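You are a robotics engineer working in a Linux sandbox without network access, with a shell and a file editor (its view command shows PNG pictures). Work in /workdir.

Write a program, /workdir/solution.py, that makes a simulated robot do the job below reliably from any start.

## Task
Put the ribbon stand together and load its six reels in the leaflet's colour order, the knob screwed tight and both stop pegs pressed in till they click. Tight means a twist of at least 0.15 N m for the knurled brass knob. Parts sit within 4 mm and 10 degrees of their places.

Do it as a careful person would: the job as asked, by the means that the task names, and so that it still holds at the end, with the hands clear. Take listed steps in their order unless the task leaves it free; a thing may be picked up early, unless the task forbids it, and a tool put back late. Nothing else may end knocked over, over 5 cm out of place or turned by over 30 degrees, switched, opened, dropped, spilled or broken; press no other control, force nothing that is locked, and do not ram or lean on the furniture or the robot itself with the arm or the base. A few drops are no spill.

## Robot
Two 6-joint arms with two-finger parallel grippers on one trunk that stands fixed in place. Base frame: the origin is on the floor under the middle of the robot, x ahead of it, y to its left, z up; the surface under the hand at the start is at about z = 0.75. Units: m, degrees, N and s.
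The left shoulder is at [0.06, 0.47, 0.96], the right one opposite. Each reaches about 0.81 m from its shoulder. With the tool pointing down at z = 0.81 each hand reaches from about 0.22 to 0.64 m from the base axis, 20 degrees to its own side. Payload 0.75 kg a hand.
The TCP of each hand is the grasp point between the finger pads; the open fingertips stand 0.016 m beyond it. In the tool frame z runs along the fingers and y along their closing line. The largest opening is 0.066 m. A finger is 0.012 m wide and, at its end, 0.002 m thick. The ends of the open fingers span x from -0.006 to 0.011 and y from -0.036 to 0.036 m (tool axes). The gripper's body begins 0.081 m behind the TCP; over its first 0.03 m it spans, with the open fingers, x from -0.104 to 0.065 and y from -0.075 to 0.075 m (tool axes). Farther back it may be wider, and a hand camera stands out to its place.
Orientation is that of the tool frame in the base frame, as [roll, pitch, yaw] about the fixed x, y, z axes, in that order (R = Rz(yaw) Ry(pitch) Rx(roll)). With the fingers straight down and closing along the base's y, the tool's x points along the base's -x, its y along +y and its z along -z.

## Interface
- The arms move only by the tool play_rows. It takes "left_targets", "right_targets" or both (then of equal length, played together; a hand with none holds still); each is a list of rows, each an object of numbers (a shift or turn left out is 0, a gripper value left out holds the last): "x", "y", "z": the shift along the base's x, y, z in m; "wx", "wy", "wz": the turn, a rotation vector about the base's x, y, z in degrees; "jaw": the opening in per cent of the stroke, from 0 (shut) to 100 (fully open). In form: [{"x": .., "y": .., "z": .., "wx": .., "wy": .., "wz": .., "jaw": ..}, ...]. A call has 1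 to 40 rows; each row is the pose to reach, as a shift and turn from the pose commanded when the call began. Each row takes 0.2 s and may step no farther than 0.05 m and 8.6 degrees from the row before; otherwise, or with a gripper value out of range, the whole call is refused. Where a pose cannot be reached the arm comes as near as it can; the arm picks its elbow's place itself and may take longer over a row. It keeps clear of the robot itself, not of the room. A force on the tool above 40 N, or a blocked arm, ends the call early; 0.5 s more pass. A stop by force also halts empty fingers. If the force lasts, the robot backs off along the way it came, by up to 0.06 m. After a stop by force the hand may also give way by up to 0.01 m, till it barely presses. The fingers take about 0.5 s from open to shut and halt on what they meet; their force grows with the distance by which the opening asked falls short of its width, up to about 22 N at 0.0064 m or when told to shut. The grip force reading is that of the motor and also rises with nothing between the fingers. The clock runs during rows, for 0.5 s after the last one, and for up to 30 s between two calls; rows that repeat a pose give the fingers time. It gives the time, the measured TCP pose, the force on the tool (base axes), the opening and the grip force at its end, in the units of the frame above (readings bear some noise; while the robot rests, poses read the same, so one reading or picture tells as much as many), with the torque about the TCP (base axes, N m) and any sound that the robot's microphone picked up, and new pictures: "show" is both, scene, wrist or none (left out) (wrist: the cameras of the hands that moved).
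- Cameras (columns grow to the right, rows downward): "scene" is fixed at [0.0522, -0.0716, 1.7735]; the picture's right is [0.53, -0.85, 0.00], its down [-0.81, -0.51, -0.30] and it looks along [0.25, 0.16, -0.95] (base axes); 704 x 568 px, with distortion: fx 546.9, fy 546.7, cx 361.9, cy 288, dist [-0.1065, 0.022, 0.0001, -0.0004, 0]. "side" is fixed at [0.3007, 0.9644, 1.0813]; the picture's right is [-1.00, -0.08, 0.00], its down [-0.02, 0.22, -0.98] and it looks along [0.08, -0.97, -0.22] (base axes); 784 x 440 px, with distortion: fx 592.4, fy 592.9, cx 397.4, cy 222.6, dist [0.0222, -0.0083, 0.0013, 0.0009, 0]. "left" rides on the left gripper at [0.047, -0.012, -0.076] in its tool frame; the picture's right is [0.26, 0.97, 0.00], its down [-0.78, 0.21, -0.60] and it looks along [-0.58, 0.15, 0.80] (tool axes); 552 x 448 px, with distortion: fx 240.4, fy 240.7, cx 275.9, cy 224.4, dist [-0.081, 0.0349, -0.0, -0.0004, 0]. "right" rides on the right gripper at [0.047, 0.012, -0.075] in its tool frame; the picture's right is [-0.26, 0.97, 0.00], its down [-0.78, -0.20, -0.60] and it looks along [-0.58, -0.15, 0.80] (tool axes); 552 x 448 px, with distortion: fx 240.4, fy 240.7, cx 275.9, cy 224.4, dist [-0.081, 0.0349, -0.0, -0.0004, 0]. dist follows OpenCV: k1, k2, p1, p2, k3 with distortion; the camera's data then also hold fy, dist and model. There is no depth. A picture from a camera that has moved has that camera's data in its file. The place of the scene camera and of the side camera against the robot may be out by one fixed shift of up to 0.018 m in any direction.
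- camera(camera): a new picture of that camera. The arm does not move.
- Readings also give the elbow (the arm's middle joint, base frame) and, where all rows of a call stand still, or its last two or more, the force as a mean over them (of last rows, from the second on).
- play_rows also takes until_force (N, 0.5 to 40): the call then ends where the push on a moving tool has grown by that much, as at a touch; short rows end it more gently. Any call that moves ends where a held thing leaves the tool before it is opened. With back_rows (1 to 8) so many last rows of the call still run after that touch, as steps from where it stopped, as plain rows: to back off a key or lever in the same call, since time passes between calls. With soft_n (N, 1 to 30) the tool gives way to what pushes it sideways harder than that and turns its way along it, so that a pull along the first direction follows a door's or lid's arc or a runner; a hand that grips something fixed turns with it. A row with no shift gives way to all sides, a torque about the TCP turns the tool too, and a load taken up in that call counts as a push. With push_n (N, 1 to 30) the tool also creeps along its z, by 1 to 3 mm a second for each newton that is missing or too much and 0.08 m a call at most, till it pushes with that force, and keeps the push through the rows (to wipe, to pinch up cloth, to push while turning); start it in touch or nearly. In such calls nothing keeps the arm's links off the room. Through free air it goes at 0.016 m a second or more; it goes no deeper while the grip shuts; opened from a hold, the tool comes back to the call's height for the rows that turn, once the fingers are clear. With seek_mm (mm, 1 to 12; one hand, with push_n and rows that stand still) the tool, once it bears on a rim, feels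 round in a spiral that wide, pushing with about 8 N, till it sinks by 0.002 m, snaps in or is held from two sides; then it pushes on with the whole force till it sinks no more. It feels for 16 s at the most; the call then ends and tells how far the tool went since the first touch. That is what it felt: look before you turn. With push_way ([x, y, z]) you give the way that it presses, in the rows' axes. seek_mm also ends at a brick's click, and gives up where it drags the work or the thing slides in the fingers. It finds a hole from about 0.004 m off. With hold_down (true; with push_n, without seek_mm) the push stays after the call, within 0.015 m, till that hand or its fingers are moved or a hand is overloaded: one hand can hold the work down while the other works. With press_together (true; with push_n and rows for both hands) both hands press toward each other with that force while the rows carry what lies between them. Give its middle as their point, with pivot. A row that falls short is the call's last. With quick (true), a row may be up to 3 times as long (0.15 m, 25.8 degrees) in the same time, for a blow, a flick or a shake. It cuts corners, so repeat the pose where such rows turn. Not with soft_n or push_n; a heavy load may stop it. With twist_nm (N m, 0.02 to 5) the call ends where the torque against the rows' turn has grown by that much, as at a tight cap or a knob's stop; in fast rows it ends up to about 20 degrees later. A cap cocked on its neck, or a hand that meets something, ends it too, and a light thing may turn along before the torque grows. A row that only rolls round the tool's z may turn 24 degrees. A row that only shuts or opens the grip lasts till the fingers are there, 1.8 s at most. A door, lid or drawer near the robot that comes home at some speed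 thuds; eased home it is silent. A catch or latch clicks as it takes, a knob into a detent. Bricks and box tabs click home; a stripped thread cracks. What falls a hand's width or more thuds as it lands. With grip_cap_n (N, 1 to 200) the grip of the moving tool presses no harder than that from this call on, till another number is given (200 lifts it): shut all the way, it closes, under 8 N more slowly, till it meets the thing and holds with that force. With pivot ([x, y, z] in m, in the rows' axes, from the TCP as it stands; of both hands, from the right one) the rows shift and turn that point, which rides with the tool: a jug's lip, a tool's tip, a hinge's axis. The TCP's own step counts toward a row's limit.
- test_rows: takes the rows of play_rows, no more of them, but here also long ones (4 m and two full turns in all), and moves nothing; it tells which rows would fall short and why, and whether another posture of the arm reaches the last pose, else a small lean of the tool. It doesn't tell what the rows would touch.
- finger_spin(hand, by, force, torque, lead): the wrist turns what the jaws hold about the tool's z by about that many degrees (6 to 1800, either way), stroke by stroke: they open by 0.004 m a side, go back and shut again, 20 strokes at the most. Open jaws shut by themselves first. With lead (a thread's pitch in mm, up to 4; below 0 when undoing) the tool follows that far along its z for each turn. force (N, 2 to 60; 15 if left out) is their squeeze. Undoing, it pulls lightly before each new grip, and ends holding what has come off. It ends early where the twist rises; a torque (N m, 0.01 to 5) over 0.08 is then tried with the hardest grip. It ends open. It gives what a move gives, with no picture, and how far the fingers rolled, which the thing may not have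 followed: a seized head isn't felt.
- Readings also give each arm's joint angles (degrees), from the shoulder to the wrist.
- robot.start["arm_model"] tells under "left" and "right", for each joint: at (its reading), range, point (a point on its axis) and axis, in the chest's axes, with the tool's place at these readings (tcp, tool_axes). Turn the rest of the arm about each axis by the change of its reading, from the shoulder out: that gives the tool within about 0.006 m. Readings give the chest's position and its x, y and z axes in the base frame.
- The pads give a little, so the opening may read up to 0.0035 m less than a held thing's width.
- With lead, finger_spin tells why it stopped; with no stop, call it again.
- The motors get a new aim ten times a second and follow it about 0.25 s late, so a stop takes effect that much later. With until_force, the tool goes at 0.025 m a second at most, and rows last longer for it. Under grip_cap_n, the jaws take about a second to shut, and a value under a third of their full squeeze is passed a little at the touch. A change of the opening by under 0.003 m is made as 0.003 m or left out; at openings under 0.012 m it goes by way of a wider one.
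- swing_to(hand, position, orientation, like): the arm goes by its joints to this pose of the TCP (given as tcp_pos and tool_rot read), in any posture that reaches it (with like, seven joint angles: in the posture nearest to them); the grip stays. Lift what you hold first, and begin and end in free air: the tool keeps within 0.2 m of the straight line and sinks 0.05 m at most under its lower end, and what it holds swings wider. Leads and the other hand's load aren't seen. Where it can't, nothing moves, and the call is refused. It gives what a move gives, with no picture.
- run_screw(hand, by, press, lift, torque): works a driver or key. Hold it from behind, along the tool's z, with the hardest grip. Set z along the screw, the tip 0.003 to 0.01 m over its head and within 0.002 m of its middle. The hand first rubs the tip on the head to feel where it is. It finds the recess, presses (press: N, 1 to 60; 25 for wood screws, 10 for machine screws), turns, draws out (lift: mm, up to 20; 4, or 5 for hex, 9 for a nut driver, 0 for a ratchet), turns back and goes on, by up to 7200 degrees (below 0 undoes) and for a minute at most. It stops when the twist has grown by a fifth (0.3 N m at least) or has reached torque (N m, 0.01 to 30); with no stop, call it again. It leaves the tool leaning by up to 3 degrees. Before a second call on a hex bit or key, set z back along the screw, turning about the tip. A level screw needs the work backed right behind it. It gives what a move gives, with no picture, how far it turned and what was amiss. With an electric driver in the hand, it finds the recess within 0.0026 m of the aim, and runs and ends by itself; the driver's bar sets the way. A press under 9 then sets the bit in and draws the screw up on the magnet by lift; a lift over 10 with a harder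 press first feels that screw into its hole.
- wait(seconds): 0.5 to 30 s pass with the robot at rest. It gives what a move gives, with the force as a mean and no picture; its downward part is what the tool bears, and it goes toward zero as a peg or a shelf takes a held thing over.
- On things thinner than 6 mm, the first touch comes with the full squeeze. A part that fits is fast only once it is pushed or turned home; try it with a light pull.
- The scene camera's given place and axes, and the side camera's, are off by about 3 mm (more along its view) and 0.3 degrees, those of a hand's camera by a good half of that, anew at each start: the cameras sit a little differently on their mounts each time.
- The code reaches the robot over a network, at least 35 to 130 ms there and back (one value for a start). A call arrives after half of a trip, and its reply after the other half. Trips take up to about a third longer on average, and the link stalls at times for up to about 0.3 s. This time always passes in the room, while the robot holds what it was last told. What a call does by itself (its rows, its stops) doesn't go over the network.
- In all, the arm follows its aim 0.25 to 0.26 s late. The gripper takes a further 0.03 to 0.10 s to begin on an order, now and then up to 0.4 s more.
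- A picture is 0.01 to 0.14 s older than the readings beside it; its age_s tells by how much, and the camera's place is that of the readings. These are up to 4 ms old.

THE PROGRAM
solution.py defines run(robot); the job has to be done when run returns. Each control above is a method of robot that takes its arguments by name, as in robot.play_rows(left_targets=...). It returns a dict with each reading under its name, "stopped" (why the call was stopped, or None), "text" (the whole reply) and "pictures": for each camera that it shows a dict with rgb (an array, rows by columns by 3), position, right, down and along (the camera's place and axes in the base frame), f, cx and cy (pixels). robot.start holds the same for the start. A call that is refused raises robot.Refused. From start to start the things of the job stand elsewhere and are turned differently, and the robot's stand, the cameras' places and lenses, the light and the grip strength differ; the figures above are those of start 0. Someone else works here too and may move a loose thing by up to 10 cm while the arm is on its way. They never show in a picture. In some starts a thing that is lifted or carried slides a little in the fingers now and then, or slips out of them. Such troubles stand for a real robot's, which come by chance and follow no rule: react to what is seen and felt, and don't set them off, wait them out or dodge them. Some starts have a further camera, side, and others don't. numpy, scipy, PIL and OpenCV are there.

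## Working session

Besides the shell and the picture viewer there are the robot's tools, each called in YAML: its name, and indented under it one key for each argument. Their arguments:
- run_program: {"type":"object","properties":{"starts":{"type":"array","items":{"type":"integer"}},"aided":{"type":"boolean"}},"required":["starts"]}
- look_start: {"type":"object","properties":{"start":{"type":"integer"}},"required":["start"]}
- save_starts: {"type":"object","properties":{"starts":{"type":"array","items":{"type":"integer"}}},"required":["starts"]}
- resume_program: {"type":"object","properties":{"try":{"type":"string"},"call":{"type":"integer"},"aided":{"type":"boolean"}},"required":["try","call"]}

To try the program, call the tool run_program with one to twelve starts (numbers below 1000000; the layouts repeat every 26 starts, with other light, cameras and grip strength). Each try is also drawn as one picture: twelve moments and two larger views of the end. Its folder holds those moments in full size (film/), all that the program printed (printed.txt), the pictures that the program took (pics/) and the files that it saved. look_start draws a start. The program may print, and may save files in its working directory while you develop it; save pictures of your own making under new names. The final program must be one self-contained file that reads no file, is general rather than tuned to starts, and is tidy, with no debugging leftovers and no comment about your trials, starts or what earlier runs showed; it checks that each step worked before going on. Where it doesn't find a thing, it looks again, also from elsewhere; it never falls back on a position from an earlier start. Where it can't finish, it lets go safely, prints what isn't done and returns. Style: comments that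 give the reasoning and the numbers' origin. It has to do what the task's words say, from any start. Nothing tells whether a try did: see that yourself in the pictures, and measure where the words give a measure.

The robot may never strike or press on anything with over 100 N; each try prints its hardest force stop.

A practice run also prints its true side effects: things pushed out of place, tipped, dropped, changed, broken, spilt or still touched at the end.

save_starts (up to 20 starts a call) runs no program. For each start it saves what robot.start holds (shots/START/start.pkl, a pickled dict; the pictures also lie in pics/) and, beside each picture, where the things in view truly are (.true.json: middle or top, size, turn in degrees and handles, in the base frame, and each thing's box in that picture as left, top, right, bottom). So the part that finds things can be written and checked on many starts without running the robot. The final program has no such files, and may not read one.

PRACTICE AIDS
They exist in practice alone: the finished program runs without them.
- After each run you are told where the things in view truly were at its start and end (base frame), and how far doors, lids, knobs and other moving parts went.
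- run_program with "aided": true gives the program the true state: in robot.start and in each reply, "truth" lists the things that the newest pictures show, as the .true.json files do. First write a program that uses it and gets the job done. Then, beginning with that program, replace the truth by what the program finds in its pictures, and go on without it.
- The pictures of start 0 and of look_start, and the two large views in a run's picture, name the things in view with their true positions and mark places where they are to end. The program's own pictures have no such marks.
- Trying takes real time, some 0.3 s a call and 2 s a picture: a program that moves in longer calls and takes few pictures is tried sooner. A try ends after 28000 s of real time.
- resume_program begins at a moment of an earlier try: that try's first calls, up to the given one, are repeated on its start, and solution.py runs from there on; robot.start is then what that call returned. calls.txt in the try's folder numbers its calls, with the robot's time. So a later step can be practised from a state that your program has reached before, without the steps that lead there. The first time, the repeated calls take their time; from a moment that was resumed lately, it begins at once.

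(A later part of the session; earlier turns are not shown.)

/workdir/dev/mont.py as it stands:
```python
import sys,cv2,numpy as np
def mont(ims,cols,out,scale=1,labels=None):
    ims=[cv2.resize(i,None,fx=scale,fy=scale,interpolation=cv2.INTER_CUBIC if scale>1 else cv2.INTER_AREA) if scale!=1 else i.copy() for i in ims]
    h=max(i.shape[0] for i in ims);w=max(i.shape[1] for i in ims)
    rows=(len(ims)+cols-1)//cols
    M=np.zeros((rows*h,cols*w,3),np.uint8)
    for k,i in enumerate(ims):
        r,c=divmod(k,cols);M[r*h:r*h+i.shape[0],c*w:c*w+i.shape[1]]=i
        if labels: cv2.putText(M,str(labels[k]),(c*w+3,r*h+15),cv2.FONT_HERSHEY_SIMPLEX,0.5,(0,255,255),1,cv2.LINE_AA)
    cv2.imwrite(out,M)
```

```bash
cd /workdir; python3 - <<'E'
import json,glob,pickle,numpy as np
np.set_printoptions(precision=3,suppress=True,linewidth=200)
for k in range(26):
    s=pickle.load(open(f'shots/{k}/start.pkl','rb'))
    p=s['pictures']
    print(k,list(p), 'sc',p['scene']['position'],p['scene']['f'],p['scene']['rgb'].shape[:2],'wr',p['left']['f'],p['left']['rgb'].shape[:2],p['right']['f'],'side',p['side']['position'] if 'side' in p else None, 'sh',s['arm_model']['left']['point'][1],s['chest position'])
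E
```

```text
0 ['scene', 'right', 'left', 'side'] sc [ 0.052 -0.072  1.774] 546.9 (568, 704) wr 240.4 (448, 552) 240.4 side [0.301 0.964 1.081] sh [0.06, 0.47, 0.0] [0.0001, -0.0003, 0.9599]
1 ['scene', 'right', 'left', 'side'] sc [ 0.567 -0.009  1.741] 667.6 (568, 704) wr 240.4 (448, 552) 240.4 side [ 0.291 -0.695  1.23 ] sh [0.06, 0.47, 0.0] [0.0003, -0.0001, 0.9601]
2 ['scene', 'right', 'left', 'side'] sc [ 0.234 -0.146  1.72 ] 582.3 (568, 704) wr 240.4 (448, 552) 240.4 side [0.121 0.825 1.092] sh [0.06, 0.47, 0.0] [-0.0, 0.0002, 0.9599]
3 ['scene', 'right', 'left', 'side'] sc [-0.068  0.087  2.07 ] 701.3 (568, 704) wr 240.4 (448, 552) 240.4 side [0.31  0.791 1.267] sh [0.06, 0.47, 0.0] [-0.0001, 0.0, 0.9601]
4 ['scene', 'right', 'left', 'side'] sc [0.453 0.028 1.754] 489.1 (568, 704) wr 240.4 (448, 552) 240.4 side [0.096 0.779 1.073] sh [0.06, 0.47, 0.0] [-0.0, 0.0, 0.96]
5 ['scene', 'right', 'left', 'side'] sc [-0.012  0.226  1.714] 514.5 (568, 704) wr 240.4 (448, 552) 240.4 side [ 0.598 -0.615  1.226] sh [0.06, 0.47, 0.0] [0.0, 0.0001, 0.9598]
6 ['scene', 'right', 'left', 'side'] sc [0.164 0.219 1.715] 656.2 (568, 704) wr 240.4 (448, 552) 240.4 side [0.218 1.153 1.397] sh [0.06, 0.47, 0.0] [-0.0001, -0.0, 0.9602]
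7 ['scene', 'right', 'left', 'side'] sc [ 0.68  -0.062  1.706] 701.3 (568, 704) wr 240.4 (448, 552) 240.4 side [ 0.248 -0.782  1.151] sh [0.06, 0.47, 0.0] [-0.0001, 0.0001, 0.96]
8 ['scene', 'right', 'left', 'side'] sc [0.091 0.133 1.74 ] 620.1 (568, 704) wr 240.4 (448, 552) 240.4 side [0.191 0.903 1.165] sh [0.06, 0.47, 0.0] [0.0, 0.0001, 0.96]
9 ['scene', 'right', 'left', 'side'] sc [0.039 0.154 2.027] 701.3 (568, 704) wr 240.4 (448, 552) 240.4 side [0.132 0.719 1.132] sh [0.06, 0.47, 0.0] [0.0001, -0.0, 0.9601]
10 ['scene', 'right', 'left', 'side'] sc [-0.053  0.218  2.087] 701.3 (568, 704) wr 240.4 (448, 552) 240.4 side [0.042 0.89  1.2  ] sh [0.06, 0.47, 0.0] [0.0, -0.0, 0.9599]
11 ['scene', 'right', 'left', 'side'] sc [ 0.692 -0.248  1.995] 701.3 (568, 704) wr 240.4 (448, 552) 240.4 side [0.109 0.67  1.113] sh [0.06, 0.47, 0.0] [0.0001, 0.0001, 0.9601]
12 ['scene', 'right', 'left', 'side'] sc [0.192 0.339 1.765] 591.7 (568, 704) wr 240.4 (448, 552) 240.4 side [ 0.073 -0.761  1.116] sh [0.06, 0.47, 0.0] [-0.0001, -0.0, 0.9599]
13 ['scene', 'right', 'left', 'side'] sc [-0.021  0.141  2.087] 701.3 (568, 704) wr 240.4 (448, 552) 240.4 side [0.102 0.919 1.152] sh [0.06, 0.47, 0.0] [0.0, -0.0001, 0.96]
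14 ['scene', 'right', 'left', 'side'] sc [0.505 0.331 1.768] 590.7 (568, 704) wr 240.4 (448, 552) 240.4 side [0.029 0.864 1.295] sh [0.06, 0.47, 0.0] [0.0, 0.0001, 0.9599]
15 ['scene', 'right', 'left', 'side'] sc [0.007 0.357 2.058] 701.3 (568, 704) wr 240.4 (448, 552) 240.4 side [ 0.203 -0.746  1.278] sh [0.06, 0.47, 0.0] [0.0, -0.0001, 0.96]
16 ['scene', 'right', 'left', 'side'] sc [-0.09   0.219  1.988] 701.3 (568, 704) wr 240.4 (448, 552) 240.4 side [0.093 0.79  1.17 ] sh [0.06, 0.47, 0.0] [-0.0001, 0.0001, 0.96]
17 ['scene', 'right', 'left', 'side'] sc [ 0.077 -0.128  1.728] 594.7 (568, 704) wr 240.4 (448, 552) 240.4 side [0.118 0.862 1.129] sh [0.06, 0.47, 0.0] [0.0, -0.0001, 0.9599]
18 ['scene', 'right', 'left', 'side'] sc [ 0.4   -0.286  1.742] 637.4 (568, 704) wr 240.4 (448, 552) 240.4 side [0.171 0.708 1.115] sh [0.06, 0.47, 0.0] [-0.0001, -0.0, 0.96]
19 ['scene', 'right', 'left', 'side'] sc [0.234 0.125 1.807] 538.1 (568, 704) wr 240.4 (448, 552) 240.4 side [0.16  0.94  1.229] sh [0.06, 0.47, 0.0] [0.0002, -0.0001, 0.9601]
20 ['scene', 'right', 'left', 'side'] sc [-0.027  0.276  2.06 ] 701.3 (568, 704) wr 240.4 (448, 552) 240.4 side [0.063 0.869 1.223] sh [0.06, 0.47, 0.0] [-0.0001, 0.0001, 0.9601]
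21 ['scene', 'right', 'left', 'side'] sc [0.697 0.284 1.738] 617.8 (568, 704) wr 240.4 (448, 552) 240.4 side [-0.137 -0.472  1.172] sh [0.06, 0.47, 0.0] [0.0, -0.0001, 0.9598]
22 ['scene', 'right', 'left', 'side'] sc [0.505 0.078 1.766] 603.0 (568, 704) wr 240.4 (448, 552) 240.4 side [ 0.077 -0.752  1.218] sh [0.06, 0.47, 0.0] [-0.0, -0.0001, 0.9599]
23 ['scene', 'right', 'left', 'side'] sc [0.322 0.256 2.122] 701.3 (568, 704) wr 240.4 (448, 552) 240.4 side [ 0.137 -0.704  1.082] sh [0.06, 0.47, 0.0] [-0.0002, 0.0, 0.96]
24 ['scene', 'right', 'left', 'side'] sc [0.674 0.278 1.702] 670.8 (568, 704) wr 240.4 (448, 552) 240.4 side [0.048 0.915 1.07 ] sh [0.06, 0.47, 0.0] [0.0002, -0.0, 0.9601]
25 ['scene', 'right', 'left', 'side'] sc [0.58  0.091 1.739] 677.3 (568, 704) wr 240.4 (448, 552) 240.4 side [0.041 0.803 1.231] sh [0.06, 0.47, 0.0] [0.0, 0.0001, 0.9601]
```

```bash
cd /workdir; python3 -c "
import sys;sys.path.insert(0,'dev')
from mont import *
mont([cv2.imread(f'shots/{k}/pics/000_side.png') for k in [1,2,4,5]],2,'v/b.png',1.2,[1,2,4,5])
"
```

```text
(no output)
```

View /workdir/v/b.png

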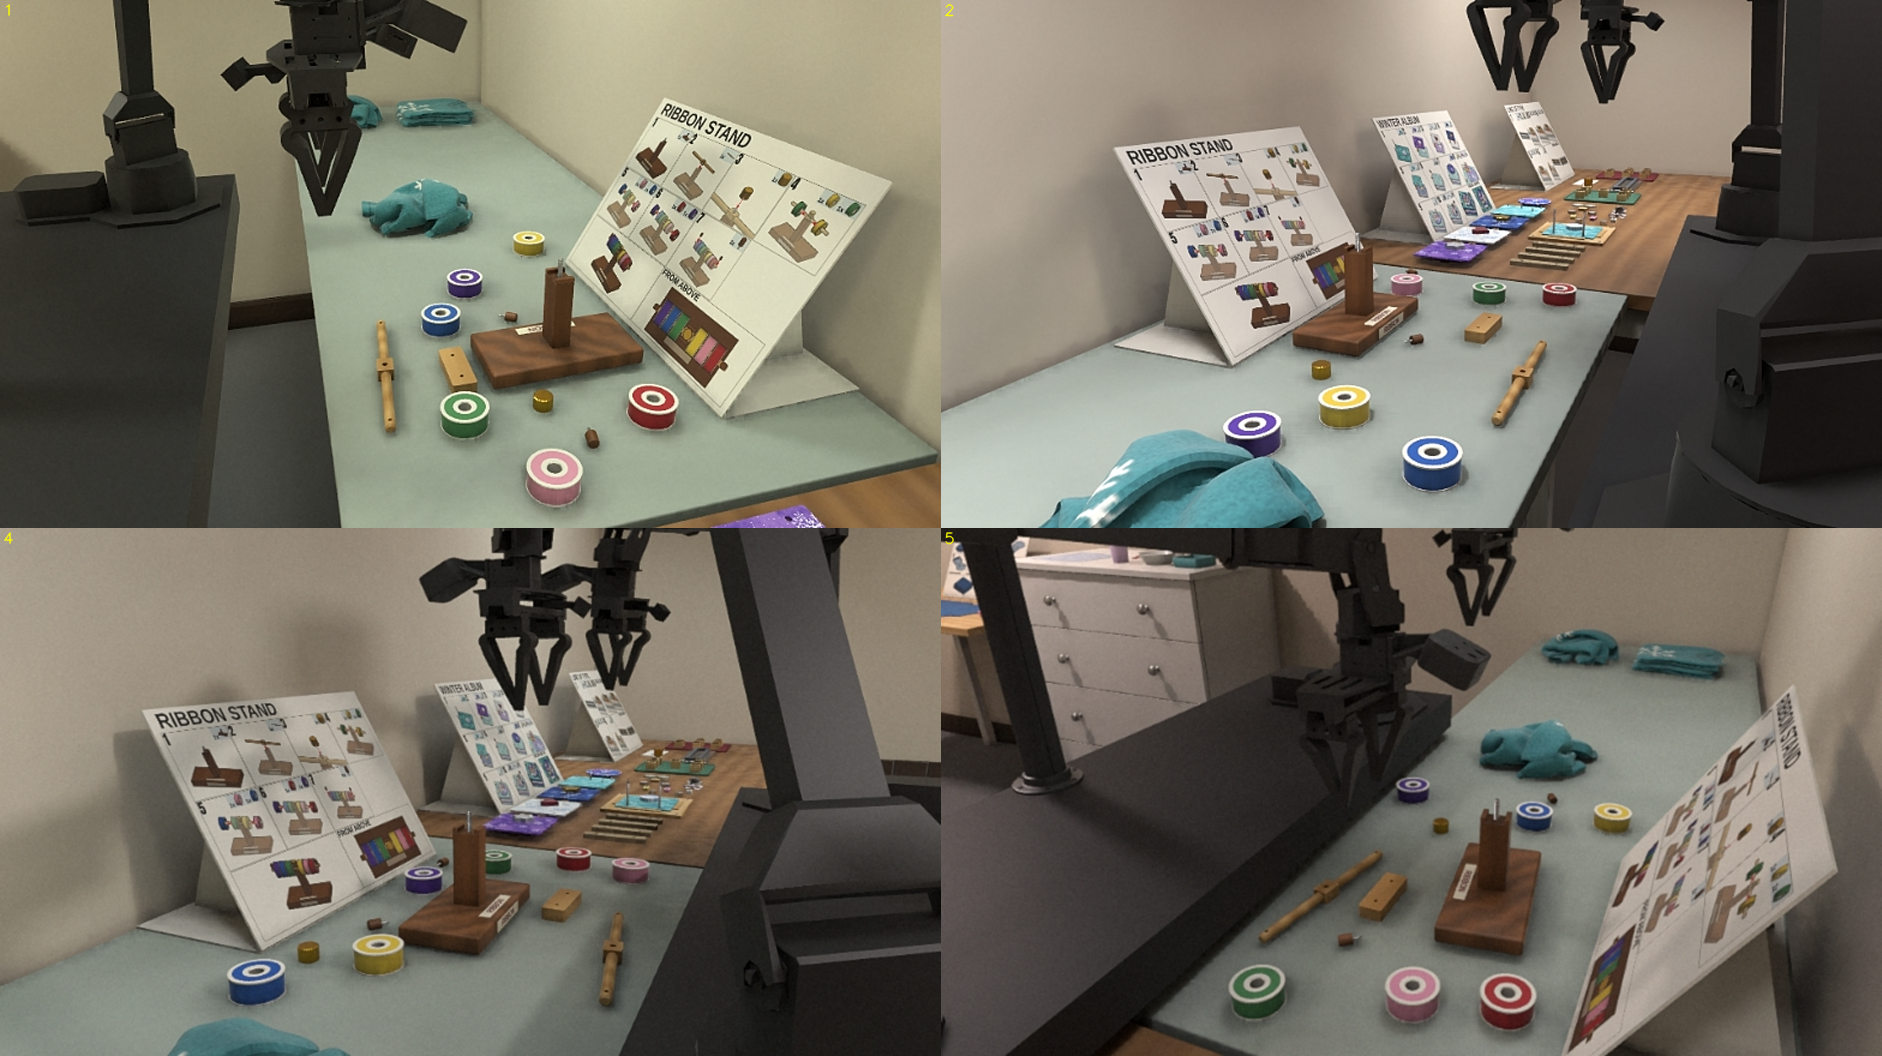

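```bash
cd /workdir; cat > dev/crops.py <<'E'
import sys,json,glob;sys.path.insert(0,'dev')
from mont import *
name=sys.argv[1]; N=int(sys.argv[2]); cams=sys.argv[3].split(',')
L=[]
for k in range(26):
    for c in cams:
        for t in json.load(open(f'shots/{k}/pics/000_{c}.true.json'))['things']:
            if t['name']==name and 'box' in t:
                b=t['box']; im=cv2.imread(f'shots/{k}/pics/000_{c}.png')
                if b[0]<0 or b[1]<0 or b[2]>=im.shape[1] or b[3]>=im.shape[0]: continue
                L.append(((b[2]-b[0])*(b[3]-b[1]),k,c,b))
L.sort(reverse=True)
ims=[];lab=[]
S=int(sys.argv[4])
for a,k,c,b in L[:N]:
    im=cv2.imread(f'shots/{k}/pics/000_{c}.png')
    cx,cy=(b[0]+b[2])/2,(b[1]+b[3])/2;r=max(b[2]-b[0],b[3]-b[1])*0.6
    M=np.array([[S/2/r,0,S/2-cx*S/2/r],[0,S/2/r,S/2-cy*S/2/r]])
    ims.append(cv2.warpAffine(im,M,(S,S),flags=cv2.INTER_CUBIC));lab.append(f'{k}{c}')
mont(ims,int(sys.argv[5]),'v/b.png',1,lab)
E
python3 dev/crops.py "ribbon stand base" 6 side 520 3; cp v/b.png v/a.png; python3 dev/crops.py "stop peg" 12 side,left,right 260 6
```

```text
(no output)
```

View /workdir/v/a.png

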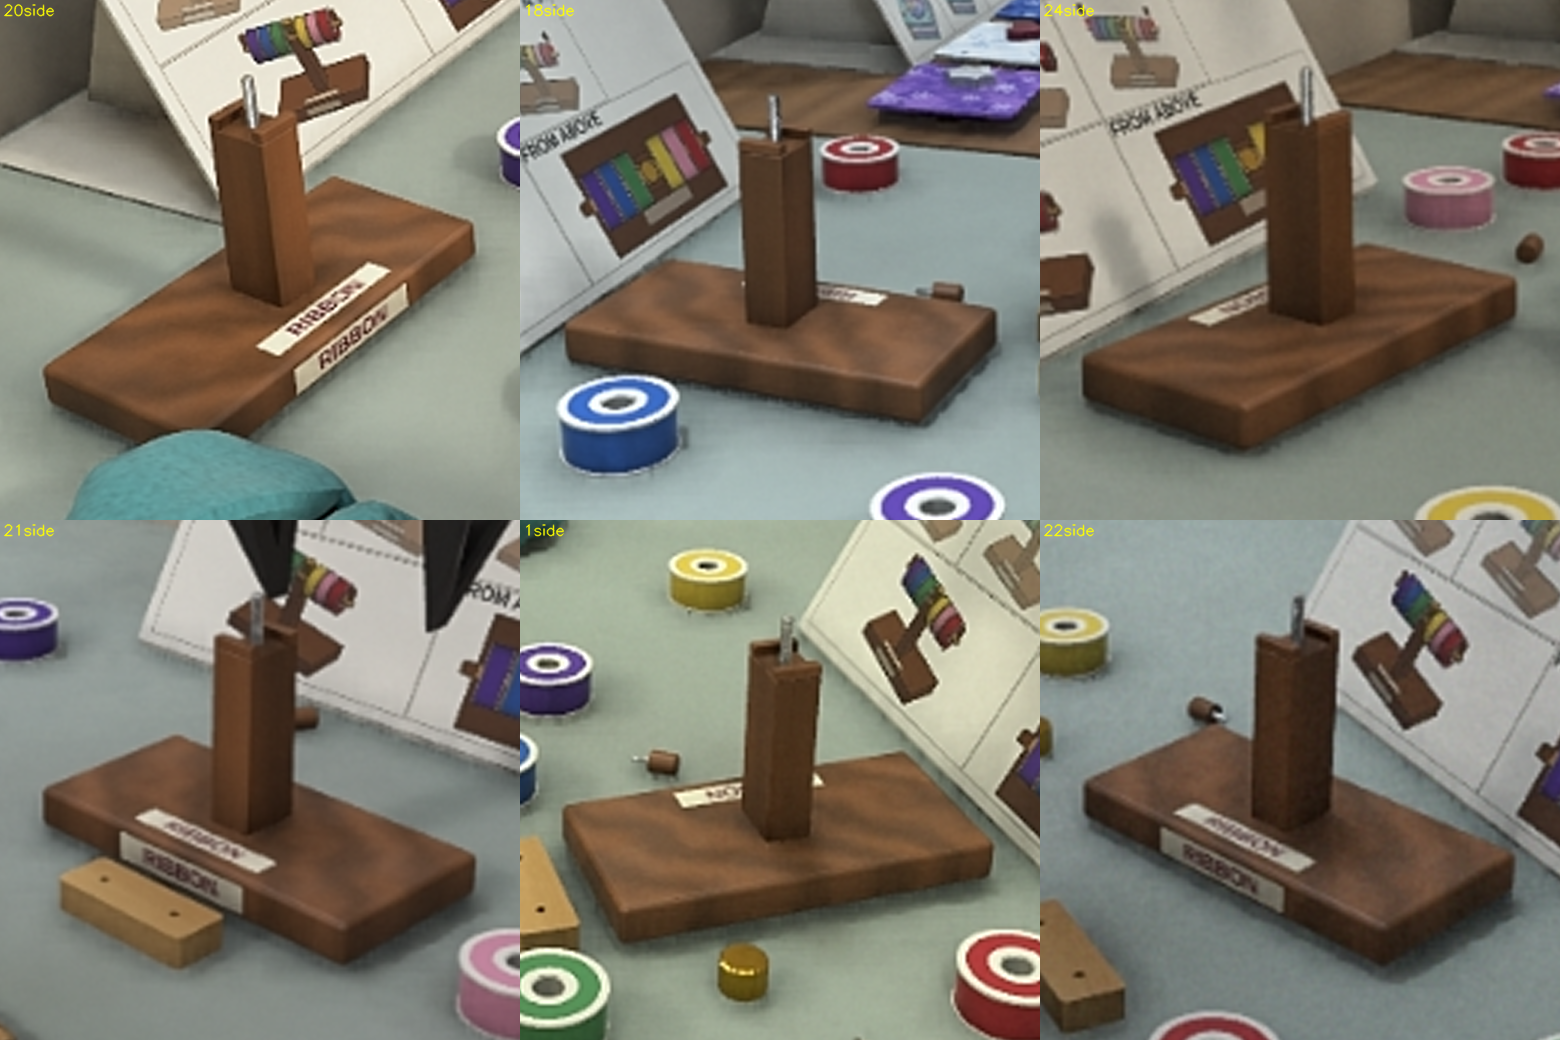

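View /workdir/v/b.png

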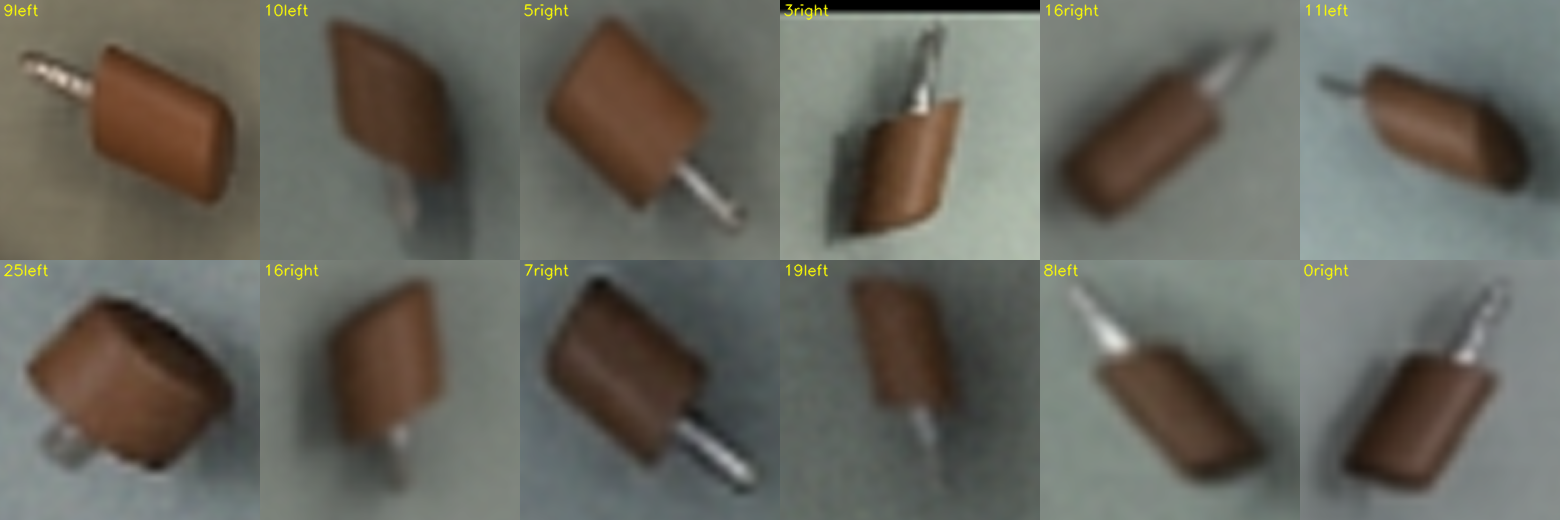

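look_start:
  start: 1

```text
t: 0.0
left_tcp_pos: [0.3306, 0.1273, 1.0116]
left_tool_rot: [179.4, -0.3, 180.0]
left_ft_force: [0.7, 0.3, -0.4]
left_wrist_torque: [-0.03, 0.01, 0.0]
left_grip_width: 0.066
left_grasp_force: 0.1
left_joint angles: [51.7, 15.9, 0.0, 78.1, -0.1, 86.7, 51.7]
left_elbow: [0.146, 0.3599, 1.2319]
right_tcp_pos: [0.3089, -0.1738, 1.0629]
right_tool_rot: [-179.6, -0.4, -179.9]
right_ft_force: [1.0, 1.0, -0.5]
right_wrist_torque: [0.02, 0.0, -0.01]
right_grip_width: 0.066
right_grasp_force: 0.1
right_joint angles: [49.9, 5.8, 0.0, 82.3, 0.1, 92.5, 49.8]
right_elbow: [0.1169, -0.402, 1.2529]
chest position: [0.0003, -0.0001, 0.9601]
chest axes: [[1.0, -0.0002, 0.0], [0.0002, 1.0, 0.0], [0.0, 0.0, 1.0]]
pictures: runs/003_start1/pics/000_scene.png, runs/003_start1/pics/000_right.png, runs/003_start1/pics/000_left.png, runs/003_start1/pics/000_side.png
```

```bash
cd /workdir; python3 dev/crops.py "cross bar" 6 left,right 520 3; cp v/b.png v/a.png; python3 dev/crops.py "knurled brass knob" 6 side,left,right 260 6; python3 - <<'E'
import json,glob
keys=set()
for f in glob.glob('/workdir/shots/*/pics/*.true.json'):
    j=json.load(open(f))
    keys|=set(j.keys())
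    for t in j['things']:
        keys|={(t['name'],tuple(t.keys()))}
for k in sorted(map(str,keys)): print(k)
E
```

```text
('blue ribbon reel', ('name', 'centre', 'size', 'yaw', 'tilt', 'foot_top_z'))
('blue ribbon reel', ('name', 'centre', 'size', 'yaw', 'tilt', 'foot_top_z', 'box'))
('cross bar', ('name', 'centre', 'size', 'yaw', 'tilt', 'foot_top_z'))
('cross bar', ('name', 'centre', 'size', 'yaw', 'tilt', 'foot_top_z', 'box'))
('green ribbon reel', ('name', 'centre', 'size', 'yaw', 'tilt', 'foot_top_z'))
('green ribbon reel', ('name', 'centre', 'size', 'yaw', 'tilt', 'foot_top_z', 'box'))
('knurled brass knob', ('name', 'centre', 'size', 'yaw', 'tilt', 'foot_top_z'))
('knurled brass knob', ('name', 'centre', 'size', 'yaw', 'tilt', 'foot_top_z', 'box'))
('peg block', ('name', 'centre', 'size', 'yaw', 'tilt', 'foot_top_z'))
('peg block', ('name', 'centre', 'size', 'yaw', 'tilt', 'foot_top_z', 'box'))
('pink ribbon reel', ('name', 'centre', 'size', 'yaw', 'tilt', 'foot_top_z'))
('pink ribbon reel', ('name', 'centre', 'size', 'yaw', 'tilt', 'foot_top_z', 'box'))
('purple album page', ('name', 'centre', 'size', 'yaw', 'tilt', 'foot_top_z'))
('purple album page', ('name', 'centre', 'size', 'yaw', 'tilt', 'foot_top_z', 'box'))
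('purple ribbon reel', ('name', 'centre', 'size', 'yaw', 'tilt', 'foot_top_z'))
('purple ribbon reel', ('name', 'centre', 'size', 'yaw', 'tilt', 'foot_top_z', 'box'))
('red ribbon reel', ('name', 'centre', 'size', 'yaw', 'tilt', 'foot_top_z'))
('red ribbon reel', ('name', 'centre', 'size', 'yaw', 'tilt', 'foot_top_z', 'box'))
('ribbon stand base', ('name', 'centre', 'size', 'yaw', 'tilt', 'foot_top_z'))
('ribbon stand base', ('name', 'centre', 'size', 'yaw', 'tilt', 'foot_top_z', 'box'))
('ribbon stand leaflet', ('name', 'centre', 'size', 'yaw', 'tilt', 'foot_top_z', 'box'))
('spacer strip', ('name', 'centre', 'size', 'yaw', 'tilt', 'foot_top_z'))
('spacer strip', ('name', 'centre', 'size', 'yaw', 'tilt', 'foot_top_z', 'box'))
('stop peg', ('name', 'centre', 'size', 'yaw', 'tilt', 'foot_top_z'))
('stop peg', ('name', 'centre', 'size', 'yaw', 'tilt', 'foot_top_z', 'box'))
('teal t-shirt', ('name', 'centre', 'corners', 'top_z', 'own_corners', 'lies_open', 'neck'))
('teal t-shirt', ('name', 'centre', 'corners', 'top_z', 'own_corners', 'lies_open', 'neck', 'box'))
('yellow ribbon reel', ('name', 'centre', 'size', 'yaw', 'tilt', 'foot_top_z'))
('yellow ribbon reel', ('name', 'centre', 'size', 'yaw', 'tilt', 'foot_top_z', 'box'))
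things
time_s
```

View /workdir/v/a.png

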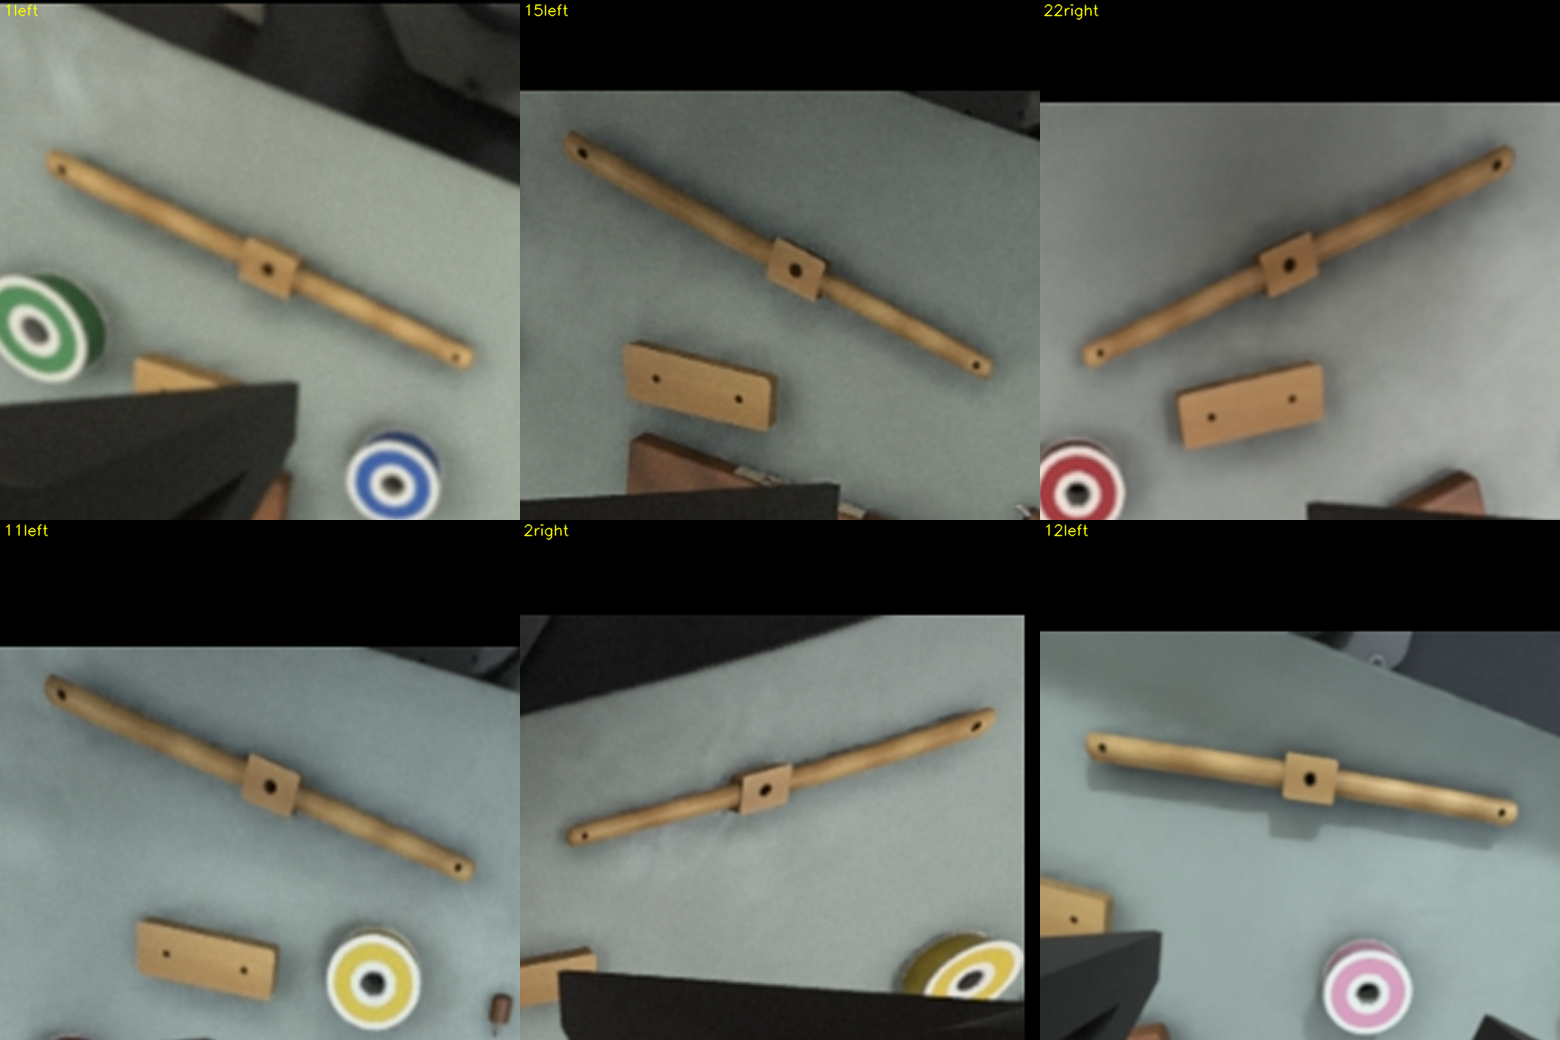

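View /workdir/runs/003_start1/pics/000_scene.png

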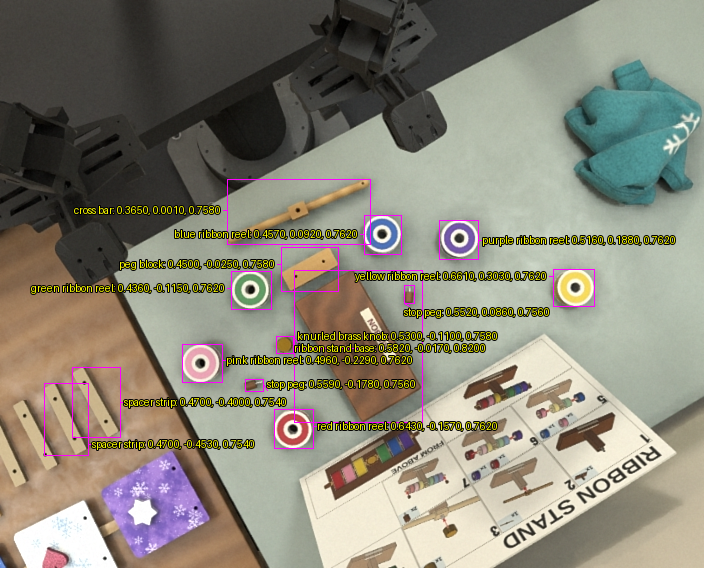

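View /workdir/v/b.png

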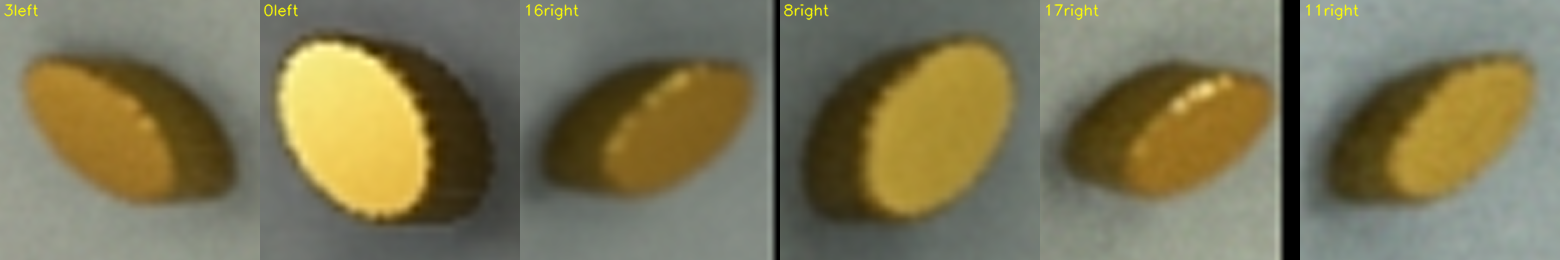

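```bash
cd /workdir; mkdir -p src exp; cat > src/a_geom.py <<'E'
import math

import cv2
import numpy as np
from scipy import ndimage
from scipy.optimize import least_squares
from scipy.spatial.transform import Rotation

# ---------------------------------------------------------------------------
# Geometry helpers. A pose is a 4 x 4 matrix; lengths in m, angles in degrees.
# ---------------------------------------------------------------------------
UP = np.array([0.0, 0.0, 1.0])


def vec(*values):
    return np.array(values, float)


def norm(v):
    return float(np.linalg.norm(v))


def unit(v):
    return np.asarray(v, float) / max(norm(v), 1e-12)


def wrap(angle):
    return (angle + 180.0) % 360.0 - 180.0


def heading(angle):
    return vec(math.cos(math.radians(angle)), math.sin(math.radians(angle)), 0.0)


def bearing(v):
    return math.degrees(math.atan2(v[1], v[0]))


def angle_between(a, b):
    return math.degrees(math.acos(np.clip(unit(a) @ unit(b), -1.0, 1.0)))


def rot(rotvec):
    return cv2.Rodrigues(np.radians(np.asarray(rotvec, float)))[0]


def rotvec(R):
    return Rotation.from_matrix(R).as_rotvec(degrees=True)


def rot_y(angle):
    c, s = math.cos(math.radians(angle)), math.sin(math.radians(angle))
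    return np.array([[c, 0, s], [0, 1, 0], [-s, 0, c]])


def rot_z(angle):
    c, s = math.cos(math.radians(angle)), math.sin(math.radians(angle))
    return np.array([[c, -s, 0], [s, c, 0], [0, 0, 1]])


def turn_onto(a, b):
    """The smallest rotation that takes direction a to direction b."""
    return rot(unit(np.cross(a, b)) * angle_between(a, b))


def pose(R=None, p=(0, 0, 0)):
    T = np.eye(4)
    if R is not None:
        T[:3, :3] = R
    T[:3, 3] = p
    return T


def inv(T):
    return pose(T[:3, :3].T, -T[:3, :3].T @ T[:3, 3])


def apply(T, points):
    return np.asarray(points, float) @ T[:3, :3].T + T[:3, 3]


def shifted(T, shift):
    return pose(T[:3, :3], T[:3, 3] + shift)


def frame(z, x):
    """Rotation whose z axis is z and whose x axis lies as near to x as it can."""
    z = unit(z)
    x = unit(np.asarray(x, float) - z * (z @ x))
    return np.column_stack([x, np.cross(z, x), z])


# ---------------------------------------------------------------------------
# Arm kinematics. Link lengths and ranges are those of robot.start["arm_model"];
# its third joint is locked and left out.
# ---------------------------------------------------------------------------
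SIDE = {"left": 1.0, "right": -1.0}
UPPER_ARM = vec(0.0595, 0.0, 0.3)
FOREARM = 0.3
WRIST_TO_TCP = 0.2
JOINT_LOW = vec(-175, -104, 2, -175, -105, -175)
JOINT_HIGH = vec(175, 70, 178, 175, 126, 175)


def shoulder(hand):
    return vec(0.06, 0.47 * SIDE[hand], 0.96)


def forward(hand, q):
    """Tool pose, elbow and wrist for six joint angles."""
    s = SIDE[hand]
    R = rot_z(-s * q[0])
    elbow = shoulder(hand) + R @ rot_y(q[1]) @ UPPER_ARM
    R = R @ rot_y(q[1] + q[2])
    wrist = elbow + FOREARM * R[:, 2]
    R = R @ rot_z(-s * q[3]) @ rot_y(q[4]) @ rot_z(-s * q[5])
    return pose(R, wrist + WRIST_TO_TCP * R[:, 2]), elbow, wrist


def inverse(hand, T, margin=3.0):
    """The elbow-up postures that reach T with every joint `margin` inside its range."""
    s = SIDE[hand]
    w = T[:3, 3] - WRIST_TO_TCP * T[:3, 2] - shoulder(hand)
    upper, reach = norm(UPPER_ARM), norm(w)
    if not 0.15 < reach < upper + FOREARM - 0.002:
        return []
    crank = math.degrees(math.atan2(UPPER_ARM[0], UPPER_ARM[2]))
    bend = math.degrees(math.acos((reach ** 2 - upper ** 2 - FOREARM ** 2) / (2 * upper * FOREARM)))
    lead = math.degrees(math.acos((reach ** 2 + upper ** 2 - FOREARM ** 2) / (2 * upper * reach)))
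    q0, q1, q2 = -s * bearing(w), angle_between(w, UP) - lead - crank, bend + crank
    M = (rot_z(-s * q0) @ rot_y(q1 + q2)).T @ T[:3, :3]
    pitch = angle_between(M[:, 2], UP)
    roll, spin = bearing(M[:, 2]), math.degrees(math.atan2(M[2, 1], -M[2, 0]))
    postures = [vec(q0, q1, q2, wrap(-s * (roll + flip)), sign * pitch, wrap(-s * (spin + flip)))
                for flip, sign in ((0, 1), (180, -1))]
    return [q for q in postures if np.all(q > JOINT_LOW + margin) and np.all(q < JOINT_HIGH - margin)]


E
cat > dev/t_kin.py <<'E'
exec(open('src/a_geom.py').read())
import pickle
np.set_printoptions(precision=4,suppress=True,linewidth=200)
for k in range(4):
    s=pickle.load(open(f'shots/{k}/start.pkl','rb'))
    for h in SIDE:
        q=np.delete(s['arm_model'][h]['at'],2)
        T,e,w=forward(h,q)
        R=Rotation.from_euler('xyz',s[h+'_tool_rot'],degrees=True).as_matrix()
        p=s['pictures'][h]
        C=pose(np.column_stack([p['right'],p['down'],p['along']]),p['position'])
        X=inv(pose(R,s[h+'_tcp_pos']))@C
        print(h,T[:3,3]-s[h+'_tcp_pos'],rotvec(R.T@T[:3,:3]),[x.round(1) for x in inverse(h,T)],X[:3,3],rotvec(X[:3,:3]),p['f'],p['cx'],p['cy'],p['dist'])
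E
python3 dev/t_kin.py
cat > exp/common.py <<'E'
import pickle,time,os
class Lab:
    def __init__(s,robot):
        s.r=robot; s.last=robot.start; s.log=[]; s.n=0
    def rec(s,tag,r):
        s.last=r; s.log.append((tag,r)); return r
    def T(s,h):
        return pose(Rotation.from_euler('xyz',s.last[h+'_tool_rot'],degrees=True).as_matrix(),s.last[h+'_tcp_pos'])
    def q(s,h): return np.delete(np.array(s.last[h+'_joint angles'],float),2)
    def rows(s,T0,Ts,jaw=None):
        out=[]
        for T in Ts:
            d=T[:3,3]-T0[:3,3]; w=rotvec(T[:3,:3]@T0[:3,:3].T)
            r=dict(zip(['x','y','z','wx','wy','wz'],map(float,[*d,*w])))
            if jaw is not None: r['jaw']=jaw
            out.append(r)
        return out
    def line(s,h,T1,v=0.03,w=7,jaw=None,hold=0,tag='',**kw):
        T0=s.T(h); d=T1[:3,3]-T0[:3,3]; rv=rotvec(T1[:3,:3]@T0[:3,:3].T)
        n=max(1,int(np.ceil(max(norm(d)/v,norm(rv)/w))))
        Ts=[pose(rot(rv*k/n)@T0[:3,:3],T0[:3,3]+d*k/n) for k in list(range(1,n+1))+[n]*hold]
        return s.rec(tag,s.r.play_rows(**{h+'_targets':s.rows(T0,Ts,jaw)},**kw))
    def jmove(s,h,T1,jaw=None,tag='',**kw):
        q0=s.q(h); sol=inverse(h,T1)
        if not sol: print('unreachable',tag); return None
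        q1=min(sol,key=lambda q:norm(q-q0))
        n=1
        while True:
            Ts=[forward(h,q0+(q1-q0)*k/n)[0] for k in range(n+1)]
            if all(norm(a[:3,3]-b[:3,3])<0.04 and norm(rotvec(a[:3,:3]@b[:3,:3].T))<8 for a,b in zip(Ts,Ts[1:])): break
            n+=1
        for i in range(0,n,20):
            r=s.rec(tag,s.r.play_rows(**{h+'_targets':s.rows(Ts[i],Ts[i+1:i+21],jaw)},**(kw if i+20>=n else {})))
            if r['stopped']: print('STOP',tag,r['stopped'])
        return r
    def step(s,h,d,tag='',n=1,hold=0,**kw):
        rows=[dict(x=float(d[0]*k/n),y=float(d[1]*k/n),z=float(d[2]*k/n)) for k in list(range(1,n+1))+[n]*hold]
        return s.rec(tag,s.r.play_rows(**{h+'_targets':rows},**kw))
    def pic(s,c,tag=''):
        r=s.r.camera(camera=c); s.log.append((tag,r)); return r
    def save(s): pickle.dump([('start',s.r.start)]+s.log,open('log.pkl','wb'))
def tool(p,yaw=0,tilt=0,tdir=0):
    """tool x points to heading yaw+180; fingers tilt toward heading tdir"""
    R=rot_z(yaw)@np.diag([-1.,1,-1])
    return pose(rot(np.cross(-UP,heading(tdir))*tilt)@R,p)
np.set_printoptions(precision=4,suppress=True,linewidth=200)
E
cat > exp/e1.py <<'E'
def run(robot):
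    L=Lab(robot); t0=time.time()
    print(os.getcwd(), robot.start.get('truth') is not None)
    L.jmove('right',tool((0.15,-0.72,1.05),-60),tag='park')
    L.jmove('left',tool((0.15,0.72,1.05),60),tag='park')
    r=L.pic('scene','scene'); print(r.keys()); print(r['text'])
    h='left'
    for i,T in enumerate([tool((0.45,0.2,1.0),0),tool((0.49,0.12,0.96),0),tool((0.49,0.12,0.93),-90),tool((0.49,0.12,0.93),-170),tool((0.49,0.12,0.93),70),
              tool((0.46,0.2,0.93),-90,45,-90),tool((0.5,0.27,0.88),-100,70,-100),tool((0.5,0.27,0.90),80,60,-100)]):
        r=L.jmove(h,T,tag=f'view{i}',show='wrist')
        if r is None: continue
        print(i,'err',(L.T(h)[:3,3]-T[:3,3])*1000,rotvec(L.T(h)[:3,:3]@T[:3,:3].T),L.q(h),r[h+'_ft_force'],r['t'],time.time()-t0)
        if i in (0,6): L.pic('side',f'side{i}'); print(r['text'])
    L.jmove(h,tool((0.45,0.2,1.0),0),tag='back')
    L.jmove(h,tool((0.49,0.12,0.94),0),tag='back',show='wrist')
    for ax in range(3):
        for sg in (1,1,1,1,1,1,-1,-1,-1,-1,-1,-1,-1,-1):
            a=L.T(h); d=np.zeros(3); d[ax]=sg*0.0015
            r=L.step(h,d,tag=f'step{ax}')
            print(ax,sg,((L.T(h)[:3,3]-a[:3,3])*1000).round(1),L.q(h),r[h+'_ft_force'])
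    r=L.rec('wait',robot.wait(seconds=5)); print(r['text'])
    print(time.time()-t0)
    L.save()
E
cat src/a_geom.py exp/common.py exp/e1.py > solution.py
```

```text
left [-0.0004  0.0001 -0.0002] [-0.0256  0.066   0.0195] [array([52.7, 21.3, 76.6, -0. , 82.9, 52.6])] [ 0.0481 -0.0126 -0.0756] [-31.1099 -23.8654  72.406 ] 240.4 275.9 224.4 [-0.081   0.0349 -0.     -0.0004  0.    ]
right [-0.     -0.     -0.0002] [ 0.0207  0.0156 -0.0959] [array([50.6,  9.8, 83.4, -0.2, 87.5, 50.5])] [ 0.0483  0.0129 -0.075 ] [-25.6337 -33.3421 100.7439] 240.4 275.9 224.4 [-0.081   0.0349 -0.     -0.0004  0.    ]
left [-0.0001  0.0001 -0.0002] [0.0418 0.0256 0.0744] [array([51.8, 15.9, 78.1, -0.1, 86.6, 51.7])] [ 0.0471 -0.0132 -0.0755] [-31.1516 -23.9347  72.487 ] 240.4 275.9 224.4 [-0.081   0.0349 -0.     -0.0004  0.    ]
right [-0.      0.0002 -0.0004] [ 0.0005  0.0557 -0.0523] [array([49.9,  5.8, 82.3,  0.1, 92.5, 49.8])] [ 0.0472  0.0116 -0.075 ] [-25.6569 -33.2664 100.8211] 240.4 275.9 224.4 [-0.081   0.0349 -0.     -0.0004  0.    ]
left [-0.0002  0.0002 -0.0001] [-0.0101  0.0825 -0.0055] [array([ 50.1,   7.8,  72.3,   0. , 100.4,  50. ])] [ 0.0463 -0.0129 -0.0756] [-31.1544 -23.9204  72.3687] 240.4 275.9 224.4 [-0.081   0.0349 -0.     -0.0004  0.    ]
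right [-0.0003 -0.0001 -0.0002] [ 0.008   0.0868 -0.0732] [array([59.9, 12. , 70.1,  0. , 98.6, 59.8])] [ 0.0465  0.011  -0.0752] [-25.6668 -33.3494 100.7411] 240.4 275.9 224.4 [-0.081   0.0349 -0.     -0.0004  0.    ]
left [-0.0001  0.     -0.0004] [-0.0118 -0.0001 -0.0027] [array([50.8, 11.4, 85.2,  0. , 84.1, 50.8])] [ 0.0462 -0.0133 -0.0753] [-31.1532 -23.973   72.4376] 240.4 275.9 224.4 [-0.081   0.0349 -0.     -0.0004  0.    ]
right [ 0.     -0.0001 -0.0002] [ 0.0303  0.044  -0.0144] [array([52. , 17.5, 67.7, -0. , 95.6, 51.9])] [ 0.046   0.0109 -0.0752] [-25.5758 -33.3666 100.887 ] 240.4 275.9 224.4 [-0.081   0.0349 -0.     -0.0004  0.    ]
```

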